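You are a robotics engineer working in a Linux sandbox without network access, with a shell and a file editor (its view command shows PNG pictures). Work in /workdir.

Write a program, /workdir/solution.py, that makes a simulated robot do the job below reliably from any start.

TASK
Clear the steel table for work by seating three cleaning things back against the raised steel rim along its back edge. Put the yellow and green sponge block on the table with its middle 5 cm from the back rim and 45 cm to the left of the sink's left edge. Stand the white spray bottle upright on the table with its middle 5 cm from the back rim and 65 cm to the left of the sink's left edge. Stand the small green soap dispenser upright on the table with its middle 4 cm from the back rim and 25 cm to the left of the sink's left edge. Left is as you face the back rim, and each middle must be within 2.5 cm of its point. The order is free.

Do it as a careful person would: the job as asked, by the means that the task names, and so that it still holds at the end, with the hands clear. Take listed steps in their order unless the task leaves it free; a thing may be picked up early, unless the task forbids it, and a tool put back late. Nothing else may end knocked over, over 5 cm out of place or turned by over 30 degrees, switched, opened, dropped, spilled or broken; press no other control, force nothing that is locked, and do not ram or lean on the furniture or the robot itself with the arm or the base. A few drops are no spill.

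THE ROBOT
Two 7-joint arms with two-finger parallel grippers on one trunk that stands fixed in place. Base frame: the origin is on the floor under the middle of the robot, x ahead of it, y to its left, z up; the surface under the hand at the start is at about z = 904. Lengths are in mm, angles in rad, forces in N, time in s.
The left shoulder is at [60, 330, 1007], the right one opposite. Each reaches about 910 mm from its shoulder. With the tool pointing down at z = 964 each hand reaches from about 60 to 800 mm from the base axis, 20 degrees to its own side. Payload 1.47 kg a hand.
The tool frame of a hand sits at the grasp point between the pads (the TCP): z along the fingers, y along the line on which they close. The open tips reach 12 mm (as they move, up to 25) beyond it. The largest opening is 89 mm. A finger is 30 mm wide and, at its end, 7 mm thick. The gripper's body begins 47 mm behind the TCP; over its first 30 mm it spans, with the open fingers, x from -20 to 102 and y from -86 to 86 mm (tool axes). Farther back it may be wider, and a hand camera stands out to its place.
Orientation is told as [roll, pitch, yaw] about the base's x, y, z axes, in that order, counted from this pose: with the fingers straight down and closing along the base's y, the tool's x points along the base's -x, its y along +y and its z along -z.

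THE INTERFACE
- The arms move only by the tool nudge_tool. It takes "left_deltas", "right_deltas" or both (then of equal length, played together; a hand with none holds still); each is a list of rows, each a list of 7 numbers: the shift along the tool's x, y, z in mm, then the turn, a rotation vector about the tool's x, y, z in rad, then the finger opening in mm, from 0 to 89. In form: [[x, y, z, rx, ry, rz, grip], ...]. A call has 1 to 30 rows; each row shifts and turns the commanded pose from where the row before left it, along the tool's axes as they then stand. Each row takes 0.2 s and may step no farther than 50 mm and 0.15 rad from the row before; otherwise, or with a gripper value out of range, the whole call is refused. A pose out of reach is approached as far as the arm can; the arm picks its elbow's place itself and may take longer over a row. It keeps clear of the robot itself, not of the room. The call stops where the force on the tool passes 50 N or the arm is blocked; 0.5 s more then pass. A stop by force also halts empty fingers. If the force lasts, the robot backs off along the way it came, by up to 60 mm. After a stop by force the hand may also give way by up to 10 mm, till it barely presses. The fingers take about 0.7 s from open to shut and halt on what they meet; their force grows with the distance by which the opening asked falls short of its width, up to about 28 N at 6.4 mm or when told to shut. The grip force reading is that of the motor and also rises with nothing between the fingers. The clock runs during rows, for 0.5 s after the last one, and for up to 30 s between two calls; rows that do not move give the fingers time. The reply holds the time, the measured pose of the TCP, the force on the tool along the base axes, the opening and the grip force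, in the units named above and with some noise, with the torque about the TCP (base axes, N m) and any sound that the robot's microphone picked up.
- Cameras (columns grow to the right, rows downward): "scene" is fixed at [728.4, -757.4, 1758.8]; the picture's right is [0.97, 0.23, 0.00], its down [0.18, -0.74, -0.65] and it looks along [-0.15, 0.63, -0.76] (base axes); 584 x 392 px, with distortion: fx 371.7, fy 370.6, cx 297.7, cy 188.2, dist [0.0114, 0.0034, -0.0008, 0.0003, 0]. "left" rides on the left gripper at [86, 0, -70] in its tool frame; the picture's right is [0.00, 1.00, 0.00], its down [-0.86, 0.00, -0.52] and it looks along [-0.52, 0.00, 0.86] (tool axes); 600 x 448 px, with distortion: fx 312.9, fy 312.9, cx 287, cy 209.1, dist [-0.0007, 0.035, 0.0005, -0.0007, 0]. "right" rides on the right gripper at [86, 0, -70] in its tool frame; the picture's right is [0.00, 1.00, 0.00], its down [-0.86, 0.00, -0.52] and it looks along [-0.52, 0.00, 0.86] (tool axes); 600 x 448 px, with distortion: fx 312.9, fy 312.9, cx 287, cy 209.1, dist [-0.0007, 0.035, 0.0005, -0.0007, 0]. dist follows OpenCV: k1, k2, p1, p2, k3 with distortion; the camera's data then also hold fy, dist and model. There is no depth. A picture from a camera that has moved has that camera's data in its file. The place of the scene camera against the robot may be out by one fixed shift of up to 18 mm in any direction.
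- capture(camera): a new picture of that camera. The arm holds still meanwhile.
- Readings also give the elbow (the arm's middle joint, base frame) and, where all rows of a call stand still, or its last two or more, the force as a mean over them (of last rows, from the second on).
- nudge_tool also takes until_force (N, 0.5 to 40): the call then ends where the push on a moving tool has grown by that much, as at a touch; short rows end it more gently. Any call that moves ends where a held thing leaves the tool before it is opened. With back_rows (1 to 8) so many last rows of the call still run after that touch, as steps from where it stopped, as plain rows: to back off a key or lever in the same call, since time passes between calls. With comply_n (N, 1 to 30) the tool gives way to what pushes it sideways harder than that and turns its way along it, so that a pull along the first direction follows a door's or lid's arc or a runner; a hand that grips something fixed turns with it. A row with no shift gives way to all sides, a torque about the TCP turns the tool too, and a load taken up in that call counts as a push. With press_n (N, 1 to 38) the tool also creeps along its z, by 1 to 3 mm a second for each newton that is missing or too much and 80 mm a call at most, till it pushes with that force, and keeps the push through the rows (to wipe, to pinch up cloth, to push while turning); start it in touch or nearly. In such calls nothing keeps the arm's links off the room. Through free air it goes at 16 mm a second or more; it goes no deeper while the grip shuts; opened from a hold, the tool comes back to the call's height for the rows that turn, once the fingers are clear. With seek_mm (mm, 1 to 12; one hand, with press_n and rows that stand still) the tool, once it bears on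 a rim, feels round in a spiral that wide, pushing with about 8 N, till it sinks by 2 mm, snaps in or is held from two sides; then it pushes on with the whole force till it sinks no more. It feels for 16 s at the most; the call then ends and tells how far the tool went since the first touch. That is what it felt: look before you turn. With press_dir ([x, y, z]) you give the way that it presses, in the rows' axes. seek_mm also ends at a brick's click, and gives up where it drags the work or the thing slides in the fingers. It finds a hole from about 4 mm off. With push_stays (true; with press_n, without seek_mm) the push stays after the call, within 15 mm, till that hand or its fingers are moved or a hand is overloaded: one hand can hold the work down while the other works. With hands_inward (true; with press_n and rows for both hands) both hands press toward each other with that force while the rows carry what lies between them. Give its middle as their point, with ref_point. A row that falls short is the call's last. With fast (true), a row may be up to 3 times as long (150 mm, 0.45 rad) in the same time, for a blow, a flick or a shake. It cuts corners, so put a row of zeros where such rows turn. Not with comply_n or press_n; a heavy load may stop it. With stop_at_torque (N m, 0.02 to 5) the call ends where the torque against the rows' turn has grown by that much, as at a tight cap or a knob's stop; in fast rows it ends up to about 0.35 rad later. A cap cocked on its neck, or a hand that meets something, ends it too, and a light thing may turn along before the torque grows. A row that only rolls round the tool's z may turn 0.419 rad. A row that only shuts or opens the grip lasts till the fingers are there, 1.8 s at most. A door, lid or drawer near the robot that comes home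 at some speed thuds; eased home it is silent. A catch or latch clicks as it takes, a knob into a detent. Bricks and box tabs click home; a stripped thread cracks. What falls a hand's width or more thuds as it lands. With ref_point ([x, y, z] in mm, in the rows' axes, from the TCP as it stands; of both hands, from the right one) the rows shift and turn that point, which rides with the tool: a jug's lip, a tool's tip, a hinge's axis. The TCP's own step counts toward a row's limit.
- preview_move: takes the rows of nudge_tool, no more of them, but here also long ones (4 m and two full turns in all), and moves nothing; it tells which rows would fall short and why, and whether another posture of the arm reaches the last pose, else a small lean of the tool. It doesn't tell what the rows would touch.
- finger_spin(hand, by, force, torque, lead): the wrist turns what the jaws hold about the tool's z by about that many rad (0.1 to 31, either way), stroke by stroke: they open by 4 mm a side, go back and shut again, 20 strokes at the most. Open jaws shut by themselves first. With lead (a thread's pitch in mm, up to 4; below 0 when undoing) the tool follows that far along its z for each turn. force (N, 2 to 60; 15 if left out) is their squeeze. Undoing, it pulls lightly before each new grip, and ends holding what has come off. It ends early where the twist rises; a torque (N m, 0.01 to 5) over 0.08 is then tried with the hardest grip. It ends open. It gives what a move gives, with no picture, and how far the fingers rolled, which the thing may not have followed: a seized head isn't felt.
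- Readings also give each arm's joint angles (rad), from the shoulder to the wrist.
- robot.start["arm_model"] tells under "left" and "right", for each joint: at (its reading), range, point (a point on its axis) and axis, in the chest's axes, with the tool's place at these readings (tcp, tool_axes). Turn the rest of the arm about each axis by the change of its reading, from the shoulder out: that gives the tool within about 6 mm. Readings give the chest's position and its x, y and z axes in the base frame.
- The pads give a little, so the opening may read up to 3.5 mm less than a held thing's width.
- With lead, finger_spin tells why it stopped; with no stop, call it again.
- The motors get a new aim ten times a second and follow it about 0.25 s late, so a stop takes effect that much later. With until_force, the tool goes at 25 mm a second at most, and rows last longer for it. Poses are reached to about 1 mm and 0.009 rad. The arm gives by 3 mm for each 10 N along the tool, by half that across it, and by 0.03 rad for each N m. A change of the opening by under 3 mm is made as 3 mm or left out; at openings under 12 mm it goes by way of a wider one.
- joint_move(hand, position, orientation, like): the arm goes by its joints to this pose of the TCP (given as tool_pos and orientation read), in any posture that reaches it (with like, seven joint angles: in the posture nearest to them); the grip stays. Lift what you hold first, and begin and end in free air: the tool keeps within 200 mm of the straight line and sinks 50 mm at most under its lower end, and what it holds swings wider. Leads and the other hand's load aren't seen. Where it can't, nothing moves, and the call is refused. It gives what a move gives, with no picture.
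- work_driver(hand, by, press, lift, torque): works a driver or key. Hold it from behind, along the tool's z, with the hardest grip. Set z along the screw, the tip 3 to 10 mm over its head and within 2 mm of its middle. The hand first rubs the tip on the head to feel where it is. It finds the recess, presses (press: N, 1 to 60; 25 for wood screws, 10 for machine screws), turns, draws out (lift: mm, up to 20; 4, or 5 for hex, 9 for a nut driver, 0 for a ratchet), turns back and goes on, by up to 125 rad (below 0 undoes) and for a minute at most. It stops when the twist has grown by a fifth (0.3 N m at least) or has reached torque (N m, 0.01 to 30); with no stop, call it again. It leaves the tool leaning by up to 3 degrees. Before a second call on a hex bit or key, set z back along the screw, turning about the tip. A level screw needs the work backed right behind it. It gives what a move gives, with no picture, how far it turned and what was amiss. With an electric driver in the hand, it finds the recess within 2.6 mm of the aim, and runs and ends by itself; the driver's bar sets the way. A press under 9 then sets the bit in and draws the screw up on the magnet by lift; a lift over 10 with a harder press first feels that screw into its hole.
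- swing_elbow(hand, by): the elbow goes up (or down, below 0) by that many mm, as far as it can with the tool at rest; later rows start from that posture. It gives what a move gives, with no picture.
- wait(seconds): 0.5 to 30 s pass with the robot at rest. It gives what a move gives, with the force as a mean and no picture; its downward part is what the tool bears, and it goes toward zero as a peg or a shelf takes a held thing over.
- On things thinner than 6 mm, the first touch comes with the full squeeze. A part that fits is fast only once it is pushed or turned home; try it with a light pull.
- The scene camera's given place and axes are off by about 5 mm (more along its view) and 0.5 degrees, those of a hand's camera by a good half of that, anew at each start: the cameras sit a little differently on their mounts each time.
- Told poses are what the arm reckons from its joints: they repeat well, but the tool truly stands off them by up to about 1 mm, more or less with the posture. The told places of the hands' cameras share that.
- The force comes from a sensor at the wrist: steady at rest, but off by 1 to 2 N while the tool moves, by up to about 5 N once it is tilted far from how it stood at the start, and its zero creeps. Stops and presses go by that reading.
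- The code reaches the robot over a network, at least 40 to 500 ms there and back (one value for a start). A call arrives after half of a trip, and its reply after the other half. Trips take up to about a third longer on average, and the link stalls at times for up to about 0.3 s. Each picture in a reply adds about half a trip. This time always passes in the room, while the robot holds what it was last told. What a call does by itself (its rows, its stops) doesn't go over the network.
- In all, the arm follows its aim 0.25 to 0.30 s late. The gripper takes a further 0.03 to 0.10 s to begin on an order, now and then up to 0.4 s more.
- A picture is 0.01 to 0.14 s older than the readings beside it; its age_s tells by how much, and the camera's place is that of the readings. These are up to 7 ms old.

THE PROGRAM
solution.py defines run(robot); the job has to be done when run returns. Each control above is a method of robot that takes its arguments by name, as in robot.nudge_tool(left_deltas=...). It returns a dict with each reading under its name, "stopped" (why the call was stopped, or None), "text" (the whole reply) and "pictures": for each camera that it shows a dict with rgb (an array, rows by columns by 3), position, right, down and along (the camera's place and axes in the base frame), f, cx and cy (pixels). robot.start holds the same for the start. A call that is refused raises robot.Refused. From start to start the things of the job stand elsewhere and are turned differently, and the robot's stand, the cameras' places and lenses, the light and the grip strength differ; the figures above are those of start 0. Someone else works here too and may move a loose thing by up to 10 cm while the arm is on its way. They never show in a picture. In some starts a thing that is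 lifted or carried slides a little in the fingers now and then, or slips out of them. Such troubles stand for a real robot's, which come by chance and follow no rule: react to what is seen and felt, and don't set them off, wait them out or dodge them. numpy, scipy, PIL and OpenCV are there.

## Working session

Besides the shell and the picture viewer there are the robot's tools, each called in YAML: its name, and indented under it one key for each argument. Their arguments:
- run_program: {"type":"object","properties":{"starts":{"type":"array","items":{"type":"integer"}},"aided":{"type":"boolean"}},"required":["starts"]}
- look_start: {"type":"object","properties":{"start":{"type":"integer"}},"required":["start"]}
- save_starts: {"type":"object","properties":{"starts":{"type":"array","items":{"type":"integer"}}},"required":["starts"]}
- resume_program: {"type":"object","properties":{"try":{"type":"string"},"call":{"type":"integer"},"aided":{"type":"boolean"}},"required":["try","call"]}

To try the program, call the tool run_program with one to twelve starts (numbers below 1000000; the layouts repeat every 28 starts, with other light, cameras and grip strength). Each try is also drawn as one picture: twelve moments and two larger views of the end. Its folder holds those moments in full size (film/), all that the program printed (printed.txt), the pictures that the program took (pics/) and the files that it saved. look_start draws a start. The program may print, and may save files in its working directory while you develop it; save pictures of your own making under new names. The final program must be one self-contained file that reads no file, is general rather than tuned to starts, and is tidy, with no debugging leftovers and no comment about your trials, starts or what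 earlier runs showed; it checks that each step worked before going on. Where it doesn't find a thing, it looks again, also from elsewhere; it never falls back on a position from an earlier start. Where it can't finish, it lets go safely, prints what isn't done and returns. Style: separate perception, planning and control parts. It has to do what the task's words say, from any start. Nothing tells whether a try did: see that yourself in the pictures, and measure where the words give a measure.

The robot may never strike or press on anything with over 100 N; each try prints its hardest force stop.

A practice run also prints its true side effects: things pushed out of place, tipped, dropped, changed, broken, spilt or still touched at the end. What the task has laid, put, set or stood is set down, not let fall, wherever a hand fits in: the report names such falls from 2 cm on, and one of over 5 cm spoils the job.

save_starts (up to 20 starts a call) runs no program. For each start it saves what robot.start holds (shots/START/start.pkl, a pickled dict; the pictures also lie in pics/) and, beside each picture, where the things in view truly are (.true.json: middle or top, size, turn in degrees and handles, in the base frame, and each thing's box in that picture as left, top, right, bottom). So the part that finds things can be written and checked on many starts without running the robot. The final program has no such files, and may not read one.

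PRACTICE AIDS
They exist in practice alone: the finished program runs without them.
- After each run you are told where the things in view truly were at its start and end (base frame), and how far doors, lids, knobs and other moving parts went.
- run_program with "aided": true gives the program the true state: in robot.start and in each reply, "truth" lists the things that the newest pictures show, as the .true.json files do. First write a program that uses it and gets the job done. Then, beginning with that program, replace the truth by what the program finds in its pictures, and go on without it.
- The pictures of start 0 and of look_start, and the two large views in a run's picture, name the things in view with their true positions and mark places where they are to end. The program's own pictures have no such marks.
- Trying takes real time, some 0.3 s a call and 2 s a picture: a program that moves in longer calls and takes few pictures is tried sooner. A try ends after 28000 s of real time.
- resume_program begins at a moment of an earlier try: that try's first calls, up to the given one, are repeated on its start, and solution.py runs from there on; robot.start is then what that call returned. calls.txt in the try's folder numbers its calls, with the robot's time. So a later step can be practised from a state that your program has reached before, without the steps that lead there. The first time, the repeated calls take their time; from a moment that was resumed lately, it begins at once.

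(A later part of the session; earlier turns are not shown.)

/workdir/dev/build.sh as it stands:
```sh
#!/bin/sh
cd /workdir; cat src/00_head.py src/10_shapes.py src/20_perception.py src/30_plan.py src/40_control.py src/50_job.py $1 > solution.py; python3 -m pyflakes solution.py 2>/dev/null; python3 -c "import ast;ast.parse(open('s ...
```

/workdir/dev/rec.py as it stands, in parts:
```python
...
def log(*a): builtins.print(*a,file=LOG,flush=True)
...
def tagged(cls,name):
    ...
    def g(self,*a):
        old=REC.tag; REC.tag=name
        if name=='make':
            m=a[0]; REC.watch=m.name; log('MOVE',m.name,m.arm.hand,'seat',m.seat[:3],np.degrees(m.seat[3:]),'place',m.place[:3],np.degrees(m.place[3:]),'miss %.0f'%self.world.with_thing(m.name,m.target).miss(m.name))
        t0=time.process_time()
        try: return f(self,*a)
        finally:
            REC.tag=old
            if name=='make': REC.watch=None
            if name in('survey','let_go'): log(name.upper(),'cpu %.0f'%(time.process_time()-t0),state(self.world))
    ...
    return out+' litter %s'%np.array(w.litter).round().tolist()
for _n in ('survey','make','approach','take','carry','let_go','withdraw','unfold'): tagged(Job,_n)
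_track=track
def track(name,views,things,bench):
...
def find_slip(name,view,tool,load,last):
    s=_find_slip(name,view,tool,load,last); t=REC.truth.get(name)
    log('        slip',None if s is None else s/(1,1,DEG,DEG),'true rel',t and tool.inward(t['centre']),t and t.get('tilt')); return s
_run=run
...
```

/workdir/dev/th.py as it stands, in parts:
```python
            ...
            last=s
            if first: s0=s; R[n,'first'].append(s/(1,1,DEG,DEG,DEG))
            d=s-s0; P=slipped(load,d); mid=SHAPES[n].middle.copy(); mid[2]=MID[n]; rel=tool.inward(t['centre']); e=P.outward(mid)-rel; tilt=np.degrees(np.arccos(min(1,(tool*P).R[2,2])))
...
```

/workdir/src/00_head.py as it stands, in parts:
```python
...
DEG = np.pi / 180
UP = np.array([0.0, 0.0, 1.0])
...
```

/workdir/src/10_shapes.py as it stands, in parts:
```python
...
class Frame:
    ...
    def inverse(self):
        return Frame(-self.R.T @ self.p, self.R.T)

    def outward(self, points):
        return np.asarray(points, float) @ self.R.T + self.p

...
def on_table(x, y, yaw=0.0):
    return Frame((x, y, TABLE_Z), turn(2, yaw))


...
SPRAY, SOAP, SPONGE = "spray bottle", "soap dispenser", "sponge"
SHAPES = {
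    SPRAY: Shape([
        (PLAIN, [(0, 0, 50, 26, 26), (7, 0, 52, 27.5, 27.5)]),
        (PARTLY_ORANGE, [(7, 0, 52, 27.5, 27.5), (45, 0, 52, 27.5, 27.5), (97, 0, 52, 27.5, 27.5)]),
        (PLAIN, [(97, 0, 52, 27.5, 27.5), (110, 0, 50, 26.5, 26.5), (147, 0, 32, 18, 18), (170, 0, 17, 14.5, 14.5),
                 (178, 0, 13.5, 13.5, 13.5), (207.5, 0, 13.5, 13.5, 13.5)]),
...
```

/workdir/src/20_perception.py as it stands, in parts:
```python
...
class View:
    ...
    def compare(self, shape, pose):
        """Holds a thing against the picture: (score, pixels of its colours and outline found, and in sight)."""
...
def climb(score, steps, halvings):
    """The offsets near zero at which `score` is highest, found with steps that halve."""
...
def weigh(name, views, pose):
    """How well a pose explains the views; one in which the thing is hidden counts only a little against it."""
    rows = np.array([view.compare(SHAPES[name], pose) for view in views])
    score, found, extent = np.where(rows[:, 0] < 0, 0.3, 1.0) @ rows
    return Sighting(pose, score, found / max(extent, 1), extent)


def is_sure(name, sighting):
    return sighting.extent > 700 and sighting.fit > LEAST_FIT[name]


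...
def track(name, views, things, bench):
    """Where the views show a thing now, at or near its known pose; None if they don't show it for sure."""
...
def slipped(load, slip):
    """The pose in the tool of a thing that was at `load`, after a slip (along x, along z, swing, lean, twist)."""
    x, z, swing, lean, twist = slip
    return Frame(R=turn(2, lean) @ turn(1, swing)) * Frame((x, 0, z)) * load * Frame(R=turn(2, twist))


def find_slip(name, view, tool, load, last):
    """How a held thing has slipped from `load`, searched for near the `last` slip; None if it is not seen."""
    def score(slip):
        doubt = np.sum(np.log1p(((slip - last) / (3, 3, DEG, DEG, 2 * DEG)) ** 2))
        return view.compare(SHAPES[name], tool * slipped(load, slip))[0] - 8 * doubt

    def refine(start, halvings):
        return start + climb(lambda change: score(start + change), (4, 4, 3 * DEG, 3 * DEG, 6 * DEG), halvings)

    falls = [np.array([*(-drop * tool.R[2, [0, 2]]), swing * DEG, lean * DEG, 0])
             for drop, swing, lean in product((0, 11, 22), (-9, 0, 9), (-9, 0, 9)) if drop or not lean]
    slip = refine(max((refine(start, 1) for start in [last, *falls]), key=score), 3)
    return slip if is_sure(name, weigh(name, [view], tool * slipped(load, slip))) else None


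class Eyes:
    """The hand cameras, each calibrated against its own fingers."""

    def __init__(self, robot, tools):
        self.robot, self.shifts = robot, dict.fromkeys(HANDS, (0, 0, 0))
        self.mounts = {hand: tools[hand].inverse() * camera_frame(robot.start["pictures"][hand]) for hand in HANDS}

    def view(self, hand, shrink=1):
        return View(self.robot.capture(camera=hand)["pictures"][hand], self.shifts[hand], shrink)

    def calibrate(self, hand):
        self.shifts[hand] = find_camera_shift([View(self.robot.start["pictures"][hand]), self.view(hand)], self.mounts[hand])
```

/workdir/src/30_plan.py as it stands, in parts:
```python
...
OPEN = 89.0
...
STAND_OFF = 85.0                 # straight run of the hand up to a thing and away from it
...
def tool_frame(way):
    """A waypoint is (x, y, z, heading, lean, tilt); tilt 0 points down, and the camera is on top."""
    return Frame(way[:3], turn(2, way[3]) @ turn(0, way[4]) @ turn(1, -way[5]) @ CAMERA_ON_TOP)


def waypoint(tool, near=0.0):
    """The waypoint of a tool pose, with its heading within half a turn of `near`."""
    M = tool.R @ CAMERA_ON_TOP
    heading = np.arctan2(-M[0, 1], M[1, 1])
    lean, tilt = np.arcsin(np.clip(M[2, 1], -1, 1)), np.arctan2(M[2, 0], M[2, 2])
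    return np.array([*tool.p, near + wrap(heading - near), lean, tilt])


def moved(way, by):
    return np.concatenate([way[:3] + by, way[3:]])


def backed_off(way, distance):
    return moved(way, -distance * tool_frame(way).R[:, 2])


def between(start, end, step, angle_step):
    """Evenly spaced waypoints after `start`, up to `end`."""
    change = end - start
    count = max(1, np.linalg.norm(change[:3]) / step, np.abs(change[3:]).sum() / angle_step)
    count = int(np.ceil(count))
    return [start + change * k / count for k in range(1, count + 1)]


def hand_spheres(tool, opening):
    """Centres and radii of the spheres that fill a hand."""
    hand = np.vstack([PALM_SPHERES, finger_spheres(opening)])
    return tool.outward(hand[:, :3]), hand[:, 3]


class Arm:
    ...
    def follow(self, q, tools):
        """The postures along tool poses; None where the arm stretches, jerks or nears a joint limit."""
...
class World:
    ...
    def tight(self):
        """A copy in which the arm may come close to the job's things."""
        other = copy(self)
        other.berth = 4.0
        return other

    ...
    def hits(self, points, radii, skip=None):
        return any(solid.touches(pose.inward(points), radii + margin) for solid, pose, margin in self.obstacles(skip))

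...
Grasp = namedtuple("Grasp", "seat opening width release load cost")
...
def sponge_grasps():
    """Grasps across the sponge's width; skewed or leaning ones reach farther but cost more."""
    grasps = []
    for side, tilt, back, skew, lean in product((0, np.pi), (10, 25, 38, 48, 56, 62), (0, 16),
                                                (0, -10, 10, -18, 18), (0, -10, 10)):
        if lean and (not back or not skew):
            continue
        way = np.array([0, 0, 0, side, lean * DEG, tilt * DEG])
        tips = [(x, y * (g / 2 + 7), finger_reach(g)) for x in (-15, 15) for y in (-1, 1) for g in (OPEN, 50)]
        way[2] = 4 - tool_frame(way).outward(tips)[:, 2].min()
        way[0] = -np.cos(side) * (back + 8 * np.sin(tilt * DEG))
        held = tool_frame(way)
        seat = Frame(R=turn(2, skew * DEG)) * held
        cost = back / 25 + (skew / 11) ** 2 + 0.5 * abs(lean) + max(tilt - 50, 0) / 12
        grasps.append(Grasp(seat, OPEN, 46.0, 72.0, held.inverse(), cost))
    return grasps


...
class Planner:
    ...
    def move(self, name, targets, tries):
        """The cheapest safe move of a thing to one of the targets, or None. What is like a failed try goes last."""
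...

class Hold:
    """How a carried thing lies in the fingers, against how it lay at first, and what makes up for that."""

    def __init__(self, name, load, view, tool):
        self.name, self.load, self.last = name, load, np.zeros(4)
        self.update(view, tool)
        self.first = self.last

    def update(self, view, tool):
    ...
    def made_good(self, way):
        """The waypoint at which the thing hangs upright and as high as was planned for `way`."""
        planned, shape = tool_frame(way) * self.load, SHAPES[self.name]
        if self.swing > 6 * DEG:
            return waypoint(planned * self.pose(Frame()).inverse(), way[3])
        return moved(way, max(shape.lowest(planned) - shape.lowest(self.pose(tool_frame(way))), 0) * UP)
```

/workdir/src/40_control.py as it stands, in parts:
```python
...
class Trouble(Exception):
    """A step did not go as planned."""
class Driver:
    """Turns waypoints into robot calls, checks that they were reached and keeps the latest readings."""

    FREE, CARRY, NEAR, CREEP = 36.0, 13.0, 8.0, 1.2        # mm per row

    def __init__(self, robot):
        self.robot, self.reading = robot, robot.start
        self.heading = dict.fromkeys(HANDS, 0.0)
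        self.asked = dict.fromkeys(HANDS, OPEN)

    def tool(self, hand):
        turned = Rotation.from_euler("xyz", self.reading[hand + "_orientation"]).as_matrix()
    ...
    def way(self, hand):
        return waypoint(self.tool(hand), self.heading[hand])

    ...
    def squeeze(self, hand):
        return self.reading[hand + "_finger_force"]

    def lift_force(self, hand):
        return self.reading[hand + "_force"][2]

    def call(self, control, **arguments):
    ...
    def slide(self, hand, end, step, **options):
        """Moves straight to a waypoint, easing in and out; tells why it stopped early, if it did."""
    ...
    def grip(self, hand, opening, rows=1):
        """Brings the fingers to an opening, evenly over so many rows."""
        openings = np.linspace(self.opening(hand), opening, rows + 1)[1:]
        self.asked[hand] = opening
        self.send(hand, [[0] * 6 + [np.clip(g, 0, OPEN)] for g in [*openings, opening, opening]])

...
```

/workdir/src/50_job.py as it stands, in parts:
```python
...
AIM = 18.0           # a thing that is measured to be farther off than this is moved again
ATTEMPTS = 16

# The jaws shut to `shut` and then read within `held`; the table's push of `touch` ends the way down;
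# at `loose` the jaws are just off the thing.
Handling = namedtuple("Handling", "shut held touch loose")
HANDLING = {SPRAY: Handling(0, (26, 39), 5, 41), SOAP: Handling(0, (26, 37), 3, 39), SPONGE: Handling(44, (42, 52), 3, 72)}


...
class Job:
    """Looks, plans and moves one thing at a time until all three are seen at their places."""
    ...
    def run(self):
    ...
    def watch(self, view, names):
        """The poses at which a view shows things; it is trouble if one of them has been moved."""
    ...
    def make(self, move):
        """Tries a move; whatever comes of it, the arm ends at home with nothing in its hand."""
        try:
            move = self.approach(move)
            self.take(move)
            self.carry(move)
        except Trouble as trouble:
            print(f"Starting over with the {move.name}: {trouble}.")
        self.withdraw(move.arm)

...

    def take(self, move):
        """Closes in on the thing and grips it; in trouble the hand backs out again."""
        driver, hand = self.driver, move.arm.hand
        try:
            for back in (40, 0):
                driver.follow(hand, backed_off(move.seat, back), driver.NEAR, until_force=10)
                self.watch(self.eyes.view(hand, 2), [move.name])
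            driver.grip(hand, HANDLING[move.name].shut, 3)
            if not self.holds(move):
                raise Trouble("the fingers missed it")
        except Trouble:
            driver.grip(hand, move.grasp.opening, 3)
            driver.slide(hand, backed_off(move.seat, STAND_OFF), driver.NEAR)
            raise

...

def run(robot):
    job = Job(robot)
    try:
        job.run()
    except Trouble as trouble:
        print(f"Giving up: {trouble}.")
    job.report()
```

View /workdir/v/a.png

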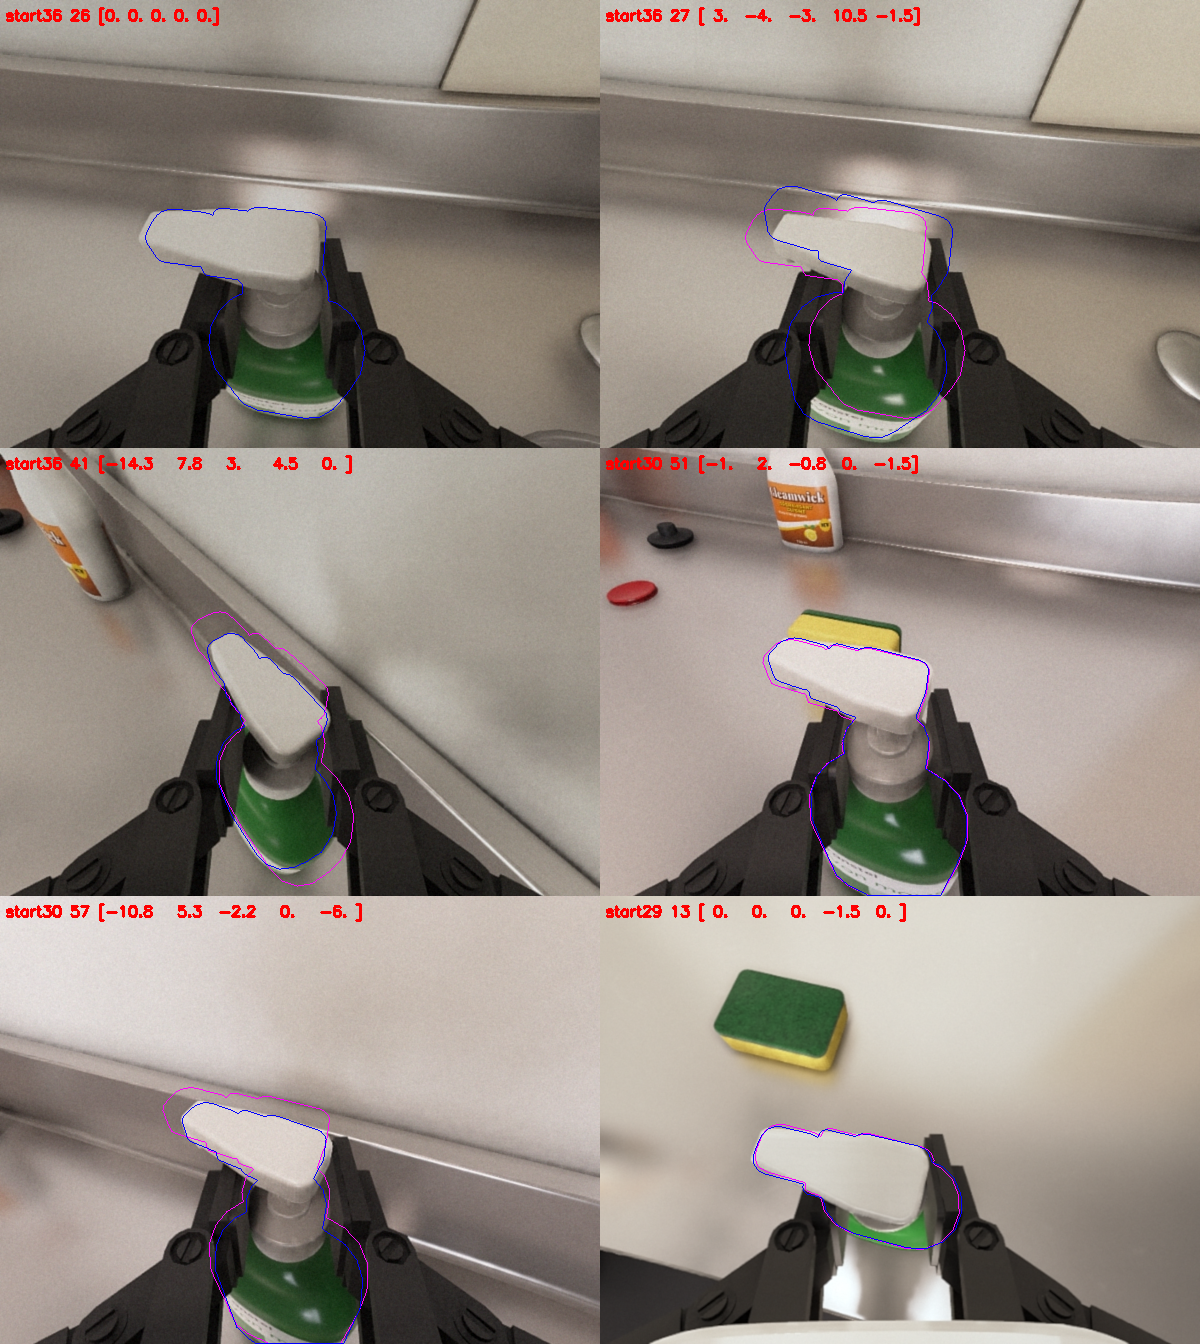

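```bash
cd /workdir && python3 - <<'E'
p='src/20_perception.py'; s=open(p).read()
i=s.index('def find_slip('); j=s.index('class Eyes')
s=s[:i]+'''def find_slip(name, view, tool, load, last):
    """How a held thing has slipped from `load`, searched for near the `last` slip; None if it is not in the hand."""
    def score(slip):
        doubt = np.sum(np.log1p(((slip - last) / (3, 3, DEG, DEG, 2 * DEG)) ** 2)) + max(slip[:2] @ up, 0) ** 2
        return view.compare(SHAPES[name], tool * slipped(load, slip))[0] - 8 * doubt

    def refine(start, halvings):
        return start + climb(lambda change: score(start + change), (4, 4, 3 * DEG, 3 * DEG, 6 * DEG), halvings)

    up = tool.R[2, [0, 2]]
    falls = [np.array([*(-drop * up), swing * DEG, lean * DEG, 0])
             for drop, swing, lean in product((0, 11, 22), (-9, 0, 9), (-9, 0, 9)) if drop or not lean]
    slip = refine(max((refine(start, 1) for start in [last, *falls]), key=score), 3)
    return slip if np.hypot(*slip[:2]) < 45 and is_sure(name, weigh(name, [view], tool * slipped(load, slip))) else None


class Hold:
    """How a carried thing lies in the fingers."""

    def __init__(self, name, load):
        self.name, self.load, self.slip = name, load, np.zeros(5)

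    def update(self, view, tool):
        """Takes in a view; tells whether it shows the thing in the hand."""
        slip = find_slip(self.name, view, tool, self.load, self.slip)
        if slip is not None:
            self.slip = slip
        return slip is not None

    def pose(self, tool):
        return tool * slipped(self.load, self.slip)

    def drop(self, tool):
        """How much lower than meant the thing hangs."""
        middle = SHAPES[self.name].middle
        return ((tool * self.load).outward(middle) - self.pose(tool).outward(middle))[2]

    @property
    def tilt(self):
        """How far a bottle hangs askew; the sponge lies down flat by itself."""
        return 0.0 if self.name == SPONGE else np.hypot(*self.slip[2:4])


'''+s[j:]
open(p,'w').write(s)

p='src/30_plan.py'; s=open(p).read()
s=s[:s.index('class Hold:')]+'''def made_good(hold, way):
    """The waypoint at which a thing that has slipped hangs upright and as high as it was meant to at `way`."""
    tool = tool_frame(way)
    if hold.tilt > 3 * DEG:
        return waypoint(tool * hold.load * slipped(hold.load, hold.slip * (1, 1, 1, 1, 0)).inverse(), way[3])
    return moved(way, max(hold.drop(tool), 0) * UP)


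def place_below(move, way):
    """Where the tool would set its load down if the move ended at a waypoint."""
    return np.array([*way[:2], move.place[2], way[3], *move.place[4:]])
'''
s=s.replace("grasps.append(Grasp(seat, OPEN, 46.0, 72.0, held.inverse(), cost))","grasps.append(Grasp(seat, OPEN, 46.0, 72.0 + 0.94 * abs(skew), held.inverse(), cost))")
open(p,'w').write(s)

p='src/50_job.py'; s=open(p).read()
s=s.replace('''# The jaws shut to `shut` and then read within `held`; the table's push of `touch` ends the way down;
# at `loose` the jaws are just off the thing.
Handling = namedtuple("Handling", "shut held touch loose")
HANDLING = {SPRAY: Handling(0, (26, 39), 5, 41), SOAP: Handling(0, (26, 37), 3, 39), SPONGE: Handling(44, (42, 52), 3, 72)}
''','''# The jaws shut to `shut`, then read within `held`, and are just off the thing at `loose`.
# A change of `touch` in the force means that the table bears the thing, or that it has met something.
Handling = namedtuple("Handling", "shut held loose touch")
HANDLING = {
    SPRAY: Handling(shut=0, held=(26, 41), loose=42, touch=5.0),
    SOAP: Handling(shut=0, held=(26, 38), loose=39, touch=2.6),
    SPONGE: Handling(shut=44, held=(42, 52), loose=72, touch=3.0),
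}
''')
i=s.index('    def take(self, move):'); j=s.index('def run(robot):')
s=s[:i]+'''    def close_in(self, move):
        """Brings the fingers round the thing; in trouble they back out again."""
        driver, hand = self.driver, move.arm.hand
        try:
            for back in (40, 0):
                driver.follow(hand, backed_off(move.seat, back), driver.NEAR, until_force=10)
                self.watch(self.eyes.view(hand, 2), [move.name])
        except Trouble:
            driver.slide(hand, backed_off(move.seat, STAND_OFF), driver.NEAR)
            raise

    def carry(self, move):
        """Takes the thing to its place in short legs; whenever it has slipped, it is set down and gripped afresh."""
        driver, hand, hold = self.driver, move.arm.hand, Hold(move.name, move.grasp.load)
        legs = [way for start, end in zip(move.carry, move.carry[1:]) for way in between(start, end, 80, 0.7)]
        try:
            self.lift(move, hold, move.seat)
            for _ in range(len(legs) + HITCHES):
                place = place_below(move, driver.way(hand)) if legs else move.place
                if not self.sits_well(move, hold):
                    self.set_down(move, hold, place)
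                elif legs:
                    legs = legs[self.advance(move, legs[0]):]
                    continue
                elif self.set_down(move, hold, place) < SLACK:
                    return
                self.lift(move, hold, place)
            raise Trouble("it keeps slipping or sticking")
        finally:
            self.let_go(move, hold)

    def holds(self, move):
        low, high = HANDLING[move.name].held
        return low < self.driver.opening(move.arm.hand) < high and self.driver.squeeze(move.arm.hand) > 2.5

    def lift(self, move, hold, seat):
        """Grips the thing between the fingers and raises it to the height at which it is carried."""
        driver, hand = self.driver, move.arm.hand
        driver.grip(hand, HANDLING[move.name].shut, 3)
        if not self.holds(move):
            raise Trouble("the fingers missed it")
        hold.slip = np.zeros(5)
        driver.follow(hand, moved(seat, (move.carry[-1][2] - move.place[2]) * UP), driver.NEAR)

    def sits_well(self, move, hold):
        """Feels and looks whether the thing hangs as it should, and whether the others have kept their places."""
        hand, name, world = move.arm.hand, move.name, self.world
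        if not self.holds(move):
            raise Trouble("it slipped out of the fingers")
        view, tool = self.eyes.view(hand, 2), self.driver.tool(hand)
        hold.update(view, tool)
        world.things[name] = hold.pose(tool)
        self.watch(view, [other for other in world.things if other != name])
        return hold.drop(tool) < SLACK and hold.tilt < 4.5 * DEG

    def advance(self, move, way):
        """Carries the thing toward a waypoint until the force changes; tells whether it got there."""
        driver, hand, touch = self.driver, move.arm.hand, HANDLING[move.name].touch
        before = driver.force(hand)
        stopped = driver.slide(hand, way, driver.NEAR, until_force=touch)
        if stopped and np.hypot(*(driver.force(hand) - before)[:2]) > touch + 2:
            raise Trouble("it has met something")
        return not stopped

    def set_down(self, move, hold, place):
        """Lowers the thing upright until the table bears it, eases the jaws off and slides them to their seat on it.

        Gives how much higher than meant the hand was at the touch.
        """
        driver, hand, handling = self.driver, move.arm.hand, HANDLING[move.name]
        above = made_good(hold, moved(place, (move.carry[-1][2] - move.place[2]) * UP))
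        driver.slide(hand, above, driver.NEAR)
        weight, end = driver.force(hand)[2], np.array([*above[:2], place[2] - 10, *above[3:]])
        for _ in range(4):
            stopped = driver.slide(hand, end, driver.CREEP, until_force=handling.touch)
            if not stopped or driver.force(hand)[2] - weight > 0.5 * handling.touch:
                break
        height = driver.way(hand)[2] - place[2]
        driver.grip(hand, handling.loose, 3)
        driver.slide(hand, place, 2 * driver.CREEP)
        return height

    def let_go(self, move, hold):
        """Sets the thing down if it is still held, backs the hand off it and sees that it has stayed behind."""
        driver, hand, name, world = self.driver, move.arm.hand, move.name, self.world
        place = place_below(move, driver.way(hand))
        if self.holds(move):
            self.set_down(move, hold, place)
        pose, here = tool_frame(place) * move.grasp.load, driver.way(hand)
        world.things[name], away = on_table(*pose.p[:2], pose.yaw), backed_off(here, STAND_OFF)
        cramped = any(world.tight().hits(*hand_spheres(tool_frame(way), OPEN)) for way in (here, away))
        for opening in (move.grasp.release if cramped else OPEN, OPEN):
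            driver.slide(hand, here, driver.NEAR, until_force=8)
            driver.grip(hand, opening, 5)
            driver.slide(hand, away, driver.NEAR)
            view = self.eyes.view(hand, 2)
            if not hold.update(view, driver.tool(hand)):
                break
        world.things[name] = track(name, [view], world.things, world.bench) or world.things[name]


'''+s[j:]
s=s.replace("self.take(move)","self.close_in(move)")
s=s.replace("ATTEMPTS = 16\n","ATTEMPTS = 16        # moves in all\nHITCHES = 14         # stops and new grips in one move\nSLACK = 9.0          # how far a thing may slide down in the fingers before it is gripped afresh\n")
open(p,'w').write(s)

p='src/40_control.py'; s=open(p).read()
s=s.replace('''    def lift_force(self, hand):
        return self.reading[hand + "_force"][2]
''','''    def force(self, hand):
        return np.array(self.reading[hand + "_force"])
''').replace("FREE, CARRY, NEAR, CREEP = 36.0, 13.0, 8.0, 1.2  ","FREE, NEAR, CREEP = 36.0, 8.0, 1.2  ")
open(p,'w').write(s)

p='dev/rec.py'; s=open(p).read()
s=s.replace("'take','carry'","'close_in','carry'").replace("s/(1,1,DEG,DEG)","s/(1,1,DEG,DEG,DEG)")
s=s.replace("REC.tag=name\n","REC.tag={'close_in':'take'}.get(name,name)\n")
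s=s.replace("_track=track","""_sd=Job.set_down
def sd(self,*a):
    log('SET_DOWN'); h=_sd(self,*a); log('   touch height %.1f'%h); return h
Job.set_down=sd
_track=track""")
open(p,'w').write(s)
E
dev/build.sh dev/rec.py
```

```text
1545 solution.py
```

run_program:
  starts: [26,27,30,32,36]
  aided: true

```text
start 26: the program ran to its end; ended at 310 s after 145 calls; force stops 0; side effects: none; picture: runs/017_start26/film.png
truly, at the start (base frame, mm): sponge middle [558.0, 37.0, 920.0]; steel table top top [490.0, -20.0, 904.0], turned -90.0 degrees; spray bottle middle [449.0, -58.0, 1039.0], turned -90.0 degrees; soap dispenser middle [425.0, -209.0, 972.0], turned -90.0 degrees; soap dispenser pump middle [425.0, -199.0, 1062.0], slid to -0.0 (shut 0.0, open 13.0); spray bottle trigger middle [449.0, -21.0, 1129.0], turned to -0.0 degrees (shut 0.0, open 20.0); red jar lid middle [333.0, 300.0, 907.0], turned -90.0 degrees
truly, at the end (base frame, mm): sponge middle [769.0, -41.0, 920.0]; steel table top top [490.0, -20.0, 904.0], turned -90.0 degrees; spray bottle middle [787.0, 160.0, 1039.0], turned -97.0 degrees; soap dispenser middle [789.0, -244.0, 972.0], turned -113.0 degrees
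truly, parts that move: soap dispenser pump slides from 0 (shut) to 13 (open) mm: -0 at the start, -0 to -0 on the way, -0 at the end; spray bottle trigger turns from 0 (shut) to 20 (open) degrees: -0 at the start, -0 to -0 on the way, -0 at the end; tap spout turns from 0 (shut) to 140 (open) degrees: 0 at the start, 0 to 0 on the way, 0 at the end; tap lever turns from 0 (shut) to 42 (open) degrees: 0 at the start, 0 to 0 on the way, 0 at the end; tap temperature knob turns from 0 (shut) to 90 (open) degrees: -0 at the start, -0 to -0 on the way, -0 at the end

start 27: the program ran to its end; ended at 1650 s after 869 calls; force stops 0; side effects: none; picture: runs/017_start27/film.png
truly, at the start (base frame, mm): sponge middle [311.0, 182.0, 920.0]; steel table top top [490.0, -70.0, 904.0], turned -90.0 degrees; spray bottle middle [546.0, 222.0, 1039.0], turned -90.0 degrees; soap dispenser middle [314.0, -401.0, 972.0], turned -90.0 degrees; spray bottle trigger middle [546.0, 259.0, 1129.0], turned to -0.0 degrees (shut 0.0, open 20.0); soap dispenser pump middle [314.0, -391.0, 1062.0], slid to -0.0 (shut 0.0, open 13.0); red jar lid middle [398.0, 369.0, 907.0], turned -90.0 degrees
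truly, at the end (base frame, mm): sponge middle [768.0, -90.0, 920.0]; steel table top top [490.0, -70.0, 904.0], turned -90.0 degrees; spray bottle middle [795.0, 119.0, 1039.0], turned -90.0 degrees; soap dispenser middle [790.0, -292.0, 972.0], turned -92.0 degrees
truly, parts that move: spray bottle trigger turns from 0 (shut) to 20 (open) degrees: -0 at the start, -0 to -0 on the way, -0 at the end; soap dispenser pump slides from 0 (shut) to 13 (open) mm: -0 at the start, -0 to -0 on the way, -0 at the end; tap spout turns from 0 (shut) to 140 (open) degrees: 0 at the start, 0 to 0 on the way, 0 at the end; can opener head slides from 0 (shut) to 100 (open) mm: -0 at the start, -0 to -0 on the way, -0 at the end; can opener crank turns from 0 (shut) to 360 (open) degrees: 0 at the start, 0 to 0 on the way, 0 at the end
Starting over with the sponge: it keeps slipping or sticking.
Starting over with the sponge: it keeps slipping or sticking.
Starting over with the sponge: it keeps slipping or sticking.
Starting over with the sponge: it keeps slipping or sticking.

start 30: the program ran to its end; ended at 421 s after 233 calls; force stops 0; side effects: none; picture: runs/017_start30/film.png
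truly, at the start (base frame, mm): sponge middle [783.0, -123.0, 920.0]; steel table top top [590.0, 130.0, 904.0], turned -90.0 degrees; spray bottle middle [640.0, 240.0, 1039.0], turned -90.0 degrees; soap dispenser middle [497.0, 32.0, 972.0], turned -90.0 degrees; soap bottle cap middle [545.0, -780.0, 1156.0], turned -78.0 degrees; dish soap bottle middle [545.0, -780.0, 1029.0], turned -78.0 degrees; soap dispenser pump middle [497.0, 42.0, 1062.0], slid to -0.0 (shut 0.0, open 13.0); tap lever middle [747.0, -555.0, 1003.0], turned to 0.0 degrees (shut 0.0, open 42.0); tap temperature knob middle [758.0, -603.0, 1003.0], turned to -0.0 degrees (shut 0.0, open 90.0); spray bottle trigger middle [640.0, 277.0, 1129.0], turned to -0.0 degrees (shut 0.0, open 20.0); sink overflow tube middle [827.0, -543.0, 971.0], turned -76.0 degrees; dish brush middle [415.0, -540.0, 733.0], turned -87.0 degrees; steel drain cover middle [802.0, -458.0, 907.0], turned -90.0 degrees
truly, at the end (base frame, mm): sponge middle [872.0, 108.0, 920.0]; steel table top top [590.0, 130.0, 904.0], turned -90.0 degrees; spray bottle middle [883.0, 310.0, 1039.0], turned -87.0 degrees; soap dispenser middle [892.0, -91.0, 972.0], turned -91.0 degrees
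truly, parts that move: soap dispenser pump slides from 0 (shut) to 13 (open) mm: -0 at the start, -0 to -0 on the way, -0 at the end; tap lever turns from 0 (shut) to 42 (open) degrees: 0 at the start, 0 to 0 on the way, 0 at the end; tap temperature knob turns from 0 (shut) to 90 (open) degrees: -0 at the start, -0 to -0 on the way, -0 at the end; spray bottle trigger turns from 0 (shut) to 20 (open) degrees: -0 at the start, -0 to -0 on the way, -0 at the end; tap spout turns from 0 (shut) to 140 (open) degrees: 0 at the start, 0 to 0 on the way, 0 at the end
Starting over with the soap dispenser: it keeps slipping or sticking.

start 32: the program ran to its end; ended at 255 s after 131 calls; force stops 0; side effects: none; picture: runs/017_start32/film.png
truly, at the start (base frame, mm): sponge middle [542.0, 3.0, 920.0]; steel table top top [540.0, -20.0, 904.0], turned -90.0 degrees; spray bottle middle [722.0, 152.0, 1039.0], turned -90.0 degrees; soap dispenser middle [627.0, -228.0, 972.0], turned -90.0 degrees; soap dispenser pump middle [627.0, -218.0, 1062.0], slid to -0.0 (shut 0.0, open 13.0); red jar lid middle [621.0, 300.0, 907.0], turned -90.0 degrees
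truly, at the end (base frame, mm): sponge middle [823.0, -40.0, 920.0]; steel table top top [540.0, -20.0, 904.0], turned -90.0 degrees; spray bottle middle [833.0, 149.0, 1039.0], turned -91.0 degrees; soap dispenser middle [839.0, -240.0, 972.0], turned -92.0 degrees
truly, parts that move: soap dispenser pump slides from 0 (shut) to 13 (open) mm: -0 at the start, -0 to -0 on the way, -0 at the end; spray bottle trigger turns from 0 (shut) to 20 (open) degrees: -0 at the start, -0 to -0 on the way, -0 at the end; tap spout turns from 0 (shut) to 140 (open) degrees: 0 at the start, 0 to 0 on the way, 0 at the end

start 36: the program ran to its end; ended at 270 s after 137 calls; force stops 0; side effects: none; picture: runs/017_start36/film.png
truly, at the start (base frame, mm): sponge middle [360.0, 94.0, 920.0]; steel table top top [490.0, -70.0, 904.0], turned -90.0 degrees; spray bottle middle [653.0, 151.0, 1039.0], turned -90.0 degrees; soap dispenser middle [652.0, -432.0, 972.0], turned -90.0 degrees; spray bottle trigger middle [653.0, 188.0, 1129.0], turned to -0.0 degrees (shut 0.0, open 20.0); soap dispenser pump middle [652.0, -422.0, 1062.0], slid to -0.0 (shut 0.0, open 13.0); red jar lid middle [470.0, 250.0, 907.0], turned -90.0 degrees
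truly, at the end (base frame, mm): sponge middle [772.0, -93.0, 920.0]; steel table top top [490.0, -70.0, 904.0], turned -90.0 degrees; spray bottle middle [791.0, 112.0, 1039.0], turned -90.0 degrees; soap dispenser middle [788.0, -294.0, 972.0], turned -90.0 degrees
truly, parts that move: spray bottle trigger turns from 0 (shut) to 20 (open) degrees: -0 at the start, -0 to -0 on the way, -0 at the end; soap dispenser pump slides from 0 (shut) to 13 (open) mm: -0 at the start, -0 to -0 on the way, -0 at the end; tap spout turns from 0 (shut) to 140 (open) degrees: 0 at the start, 0 to 0 on the way, 0 at the end; tap lever turns from 0 (shut) to 42 (open) degrees: 0 at the start, 0 to 0 on the way, 0 at the end; tap temperature knob turns from 0 (shut) to 90 (open) degrees: -0 at the start, -0 to -0 on the way, -0 at the end
```

```bash
cd /workdir && ls runs | tail -20 && wc -l src/* dev/* && cat src/50_job.py
```

```text
014_start8
015_start0
015_start25
016_start26
016_start27
016_start29
016_start30
016_start31
016_start32
016_start33
016_start34
016_start35
016_start36
016_start37
016_start38
017_start26
017_start27
017_start30
017_start32
017_start36
    20 src/00_head.py
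   209 src/10_shapes.py
   376 src/20_perception.py
   490 src/30_plan.py
    93 src/40_control.py
   277 src/50_job.py
    84 dev/aid1.py
    54 dev/aid2.py
    38 dev/base.py
     2 dev/build.sh
     9 dev/c1.py
    34 dev/c2.py
    17 dev/c3.py
     9 dev/d2.py
     7 dev/d3.py
    17 dev/data.py
    41 dev/diag.py
    27 dev/e1.py
    26 dev/e2.py
    28 dev/e3.py
    16 dev/e4.py
    20 dev/geo.py
    18 dev/kin.py
     5 dev/load.py
    13 dev/m1.py
     4 dev/m2.py
    17 dev/m3.py
    16 dev/m4.py
    18 dev/m5.py
    40 dev/m6.py
    15 dev/m7.py
    13 dev/mv.py
    11 dev/o1.py
    13 dev/o2.py
    12 dev/o3.py
    17 dev/ov.py
    80 dev/rec.py
    58 dev/refine.py
    16 dev/sh.py
    12 dev/show.py
    19 dev/showh.py
     8 dev/sv.py
    20 dev/tb.py
    16 dev/tf.py
    28 dev/tf2.py
     6 dev/tg.py
    21 dev/th.py
    19 dev/tn.py
    14 dev/tp1.py
    14 dev/tp2.py
    37 dev/tplan.py
    22 dev/tw.py
  2496 total


# ======================================================================================
# The job
# ======================================================================================

TOLERANCE = 25.0     # what the task allows
AIM = 18.0           # a thing that is measured to be farther off than this is moved again
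ATTEMPTS = 16        # moves in all
HITCHES = 14         # stops and new grips in one move
SLACK = 9.0          # how far a thing may slide down in the fingers before it is gripped afresh

# The jaws shut to `shut`, then read within `held`, and are just off the thing at `loose`.
# A change of `touch` in the force means that the table bears the thing, or that it has met something.
Handling = namedtuple("Handling", "shut held loose touch")
HANDLING = {
    SPRAY: Handling(shut=0, held=(26, 41), loose=42, touch=5.0),
    SOAP: Handling(shut=0, held=(26, 38), loose=39, touch=2.6),
    SPONGE: Handling(shut=44, held=(42, 52), loose=72, touch=3.0),
}


def gap(name, pose, other):
    """The distance and the turn between two poses of a standing thing."""
    ends = 2 if name == SPONGE else 1
    return np.linalg.norm(pose.p - other.p), abs(wrap(ends * (pose.yaw - other.yaw))) / ends


class Job:
    """Looks, plans and moves one thing at a time until all three are seen at their places."""

    def __init__(self, robot):
        self.driver = Driver(robot)
        self.eyes = Eyes(robot, {hand: self.driver.tool(hand) for hand in HANDS})
        self.world = World({hand: Arm(hand, robot.start) for hand in HANDS})

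    def run(self):
        for arm in self.world.arms.values():
            self.unfold(arm)
            self.eyes.calibrate(arm.hand)
        self.survey()
        idle = 0
        for _ in range(ATTEMPTS):
            pending = [name for name in SHAPES if self.world.miss(name) > AIM]
            if not pending or idle > 1:
                break
            move = plan_move(self.now(), [name for name in pending if name in self.world.things])
            idle = 0 if move else idle + 1
            if move:
                self.make(move)
            self.survey()

    def report(self):
        for name in SHAPES:
            if name not in self.world.things:
                print(f"Not done: the {name} was not found standing on the table.")
            elif self.world.miss(name) > TOLERANCE:
                print(f"Not done: the {name} is {self.world.miss(name):.0f} mm from its place.")

    def now(self):
        """The world with the arms as they stand."""
        self.world.postures = {hand: self.driver.posture(hand) for hand in HANDS}
        return self.world

    # ---- the empty hand

    def unfold(self, arm):
        """Brings an arm from its start to its home."""
        driver, hand = self.driver, arm.hand
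        ways = self.now().first_route(arm, driver.tool(hand))
        if ways:
            driver.heading[hand] = ways[0][3]
        self.go_home(arm, ways)

    def withdraw(self, arm):
        """Brings an arm home from wherever it is."""
        driver, hand, world = self.driver, arm.hand, self.now()
        trip = (arm, driver.posture(hand), driver.way(hand), arm.home, driver.asked[hand])
        found = world.route(*trip) or world.tight().route(*trip)
        self.go_home(arm, found and found[0])

    def go_home(self, arm, ways):
        """Follows a way home; without one, or if it is blocked, the hand feels its way up first."""
        driver, hand = self.driver, arm.hand
        if not ways or any(driver.slide(hand, way, driver.FREE) for way in ways[1:]):
            here = driver.way(hand)
            driver.slide(hand, moved(here, max(HOVER_Z + 60 - here[2], 10) * UP), driver.NEAR, until_force=8)
        if driver.asked[hand] != OPEN:
            driver.grip(hand, OPEN)
        driver.take_posture(hand, arm.home, arm.home_posture())

    # ---- looking

    def views_from(self, arm, lookout):
        """The view from a lookout, if the arm can go there safely."""
        driver, hand = self.driver, arm.hand
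        if self.now().trace(arm, driver.posture(hand), [arm.home, lookout], OPEN) is None:
            return []
        driver.slide(hand, lookout, driver.FREE)
        view = self.eyes.view(hand)
        self.go_home(arm, [lookout, arm.home])
        return [view]

    def survey(self):
        """Looks from more and more places until the known poses are borne out or all things are found anew."""
        arms, views = self.world.arms.values(), [self.eyes.view(hand) for hand in HANDS]
        for count, lookouts in enumerate(zip(*(arm.lookouts for arm in arms)), 1):
            if self.bears_out(views):
                return
            for arm, lookout in zip(arms, lookouts):
                views += self.views_from(arm, lookout)
            if count > 1 and self.take_stock(views):
                return

    def bears_out(self, views):
        world = self.world
        return len(world.things) == len(SHAPES) and all(
            self.agrees(name, track(name, views, world.things, world.bench)) for name in SHAPES)

    def agrees(self, name, pose):
        known = self.world.things.get(name)
        return pose is not None and known is not None and np.all(np.less(gap(name, pose, known), (7, 10 * DEG)))

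    def take_stock(self, views):
        """Finds the bench and what stands on it; tells whether all three things are there."""
        world = self.world
        world.bench = world.bench or find_bench(views)
        if world.bench is not None:
            world.things, world.litter = find_things(views, world.bench), find_litter(views, world.bench)
        return len(world.things) == len(SHAPES)

    def watch(self, view, names):
        """The poses at which a view shows things; it is trouble if one of them has been moved."""
        world = self.world
        poses = {name: track(name, [view], world.things, world.bench) for name in names}
        for name, pose in poses.items():
            if pose is not None and has_moved(name, view, world.things, pose):
                world.things[name] = pose
                raise Trouble(f"the {name} has been moved")
        return poses

    # ---- one move

    def make(self, move):
        """Tries a move; whatever comes of it, the arm ends at home with nothing in its hand."""
        try:
            move = self.approach(move)
            self.close_in(move)
            self.carry(move)
        except Trouble as trouble:
            print(f"Starting over with the {move.name}: {trouble}.")
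        self.withdraw(move.arm)

    def approach(self, move):
        """Brings the open hand in front of the thing, looking on the way; gives the move aimed anew from there."""
        driver, hand, name = self.driver, move.arm.hand, move.name
        driver.asked[hand] = move.grasp.opening
        for start, end in zip(move.reach, move.reach[1:]):
            for way in between(start, end, 100 if end[2] < HOVER_Z else np.inf, np.inf):
                driver.follow(hand, way, driver.FREE)
                seen = self.watch(self.eyes.view(hand), self.world.things)[name]
        if seen is None:
            raise Trouble("it is not where it was")
        known, self.world.things[name] = self.world.things[name], seen
        if np.any(np.greater(gap(name, seen, known), (12, 14 * DEG))):
            raise Trouble("it does not stand as was thought")
        return move._replace(seat=moved(move.seat, seen.p - known.p),
                             carry=[moved(move.carry[0], seen.p - known.p), *move.carry[1:]])

    def close_in(self, move):
        """Brings the fingers round the thing; in trouble they back out again."""
        driver, hand = self.driver, move.arm.hand
        try:
            for back in (40, 0):
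                driver.follow(hand, backed_off(move.seat, back), driver.NEAR, until_force=10)
                self.watch(self.eyes.view(hand, 2), [move.name])
        except Trouble:
            driver.slide(hand, backed_off(move.seat, STAND_OFF), driver.NEAR)
            raise

    def carry(self, move):
        """Takes the thing to its place in short legs; whenever it has slipped, it is set down and gripped afresh."""
        driver, hand, hold = self.driver, move.arm.hand, Hold(move.name, move.grasp.load)
        legs = [way for start, end in zip(move.carry, move.carry[1:]) for way in between(start, end, 80, 0.7)]
        try:
            self.lift(move, hold, move.seat)
            for _ in range(len(legs) + HITCHES):
                place = place_below(move, driver.way(hand)) if legs else move.place
                if not self.sits_well(move, hold):
                    self.set_down(move, hold, place)
                elif legs:
                    legs = legs[self.advance(move, legs[0]):]
                    continue
                elif self.set_down(move, hold, place) < SLACK:
                    return
                self.lift(move, hold, place)
            raise Trouble("it keeps slipping or sticking")
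        finally:
            self.let_go(move, hold)

    def holds(self, move):
        low, high = HANDLING[move.name].held
        return low < self.driver.opening(move.arm.hand) < high and self.driver.squeeze(move.arm.hand) > 2.5

    def lift(self, move, hold, seat):
        """Grips the thing between the fingers and raises it to the height at which it is carried."""
        driver, hand = self.driver, move.arm.hand
        driver.grip(hand, HANDLING[move.name].shut, 3)
        if not self.holds(move):
            raise Trouble("the fingers missed it")
        hold.slip = np.zeros(5)
        driver.follow(hand, moved(seat, (move.carry[-1][2] - move.place[2]) * UP), driver.NEAR)

    def sits_well(self, move, hold):
        """Feels and looks whether the thing hangs as it should, and whether the others have kept their places."""
        hand, name, world = move.arm.hand, move.name, self.world
        if not self.holds(move):
            raise Trouble("it slipped out of the fingers")
        view, tool = self.eyes.view(hand, 2), self.driver.tool(hand)
        hold.update(view, tool)
        world.things[name] = hold.pose(tool)
        self.watch(view, [other for other in world.things if other != name])
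        return hold.drop(tool) < SLACK and hold.tilt < 4.5 * DEG

    def advance(self, move, way):
        """Carries the thing toward a waypoint until the force changes; tells whether it got there."""
        driver, hand, touch = self.driver, move.arm.hand, HANDLING[move.name].touch
        before = driver.force(hand)
        stopped = driver.slide(hand, way, driver.NEAR, until_force=touch)
        if stopped and np.hypot(*(driver.force(hand) - before)[:2]) > touch + 2:
            raise Trouble("it has met something")
        return not stopped

    def set_down(self, move, hold, place):
        """Lowers the thing upright until the table bears it, eases the jaws off and slides them to their seat on it.

        Gives how much higher than meant the hand was at the touch.
        """
        driver, hand, handling = self.driver, move.arm.hand, HANDLING[move.name]
        above = made_good(hold, moved(place, (move.carry[-1][2] - move.place[2]) * UP))
        driver.slide(hand, above, driver.NEAR)
        weight, end = driver.force(hand)[2], np.array([*above[:2], place[2] - 10, *above[3:]])
        for _ in range(4):
            stopped = driver.slide(hand, end, driver.CREEP, until_force=handling.touch)
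            if not stopped or driver.force(hand)[2] - weight > 0.5 * handling.touch:
                break
        height = driver.way(hand)[2] - place[2]
        driver.grip(hand, handling.loose, 3)
        driver.slide(hand, place, 2 * driver.CREEP)
        return height

    def let_go(self, move, hold):
        """Sets the thing down if it is still held, backs the hand off it and sees that it has stayed behind."""
        driver, hand, name, world = self.driver, move.arm.hand, move.name, self.world
        place = place_below(move, driver.way(hand))
        if self.holds(move):
            self.set_down(move, hold, place)
        pose, here = tool_frame(place) * move.grasp.load, driver.way(hand)
        world.things[name], away = on_table(*pose.p[:2], pose.yaw), backed_off(here, STAND_OFF)
        cramped = any(world.tight().hits(*hand_spheres(tool_frame(way), OPEN)) for way in (here, away))
        for opening in (move.grasp.release if cramped else OPEN, OPEN):
            driver.slide(hand, here, driver.NEAR, until_force=8)
            driver.grip(hand, opening, 5)
            driver.slide(hand, away, driver.NEAR)
            view = self.eyes.view(hand, 2)
            if not hold.update(view, driver.tool(hand)):
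                break
        world.things[name] = track(name, [view], world.things, world.bench) or world.things[name]


def run(robot):
    job = Job(robot)
    try:
        job.run()
    except Trouble as trouble:
        print(f"Giving up: {trouble}.")
    job.report()
```

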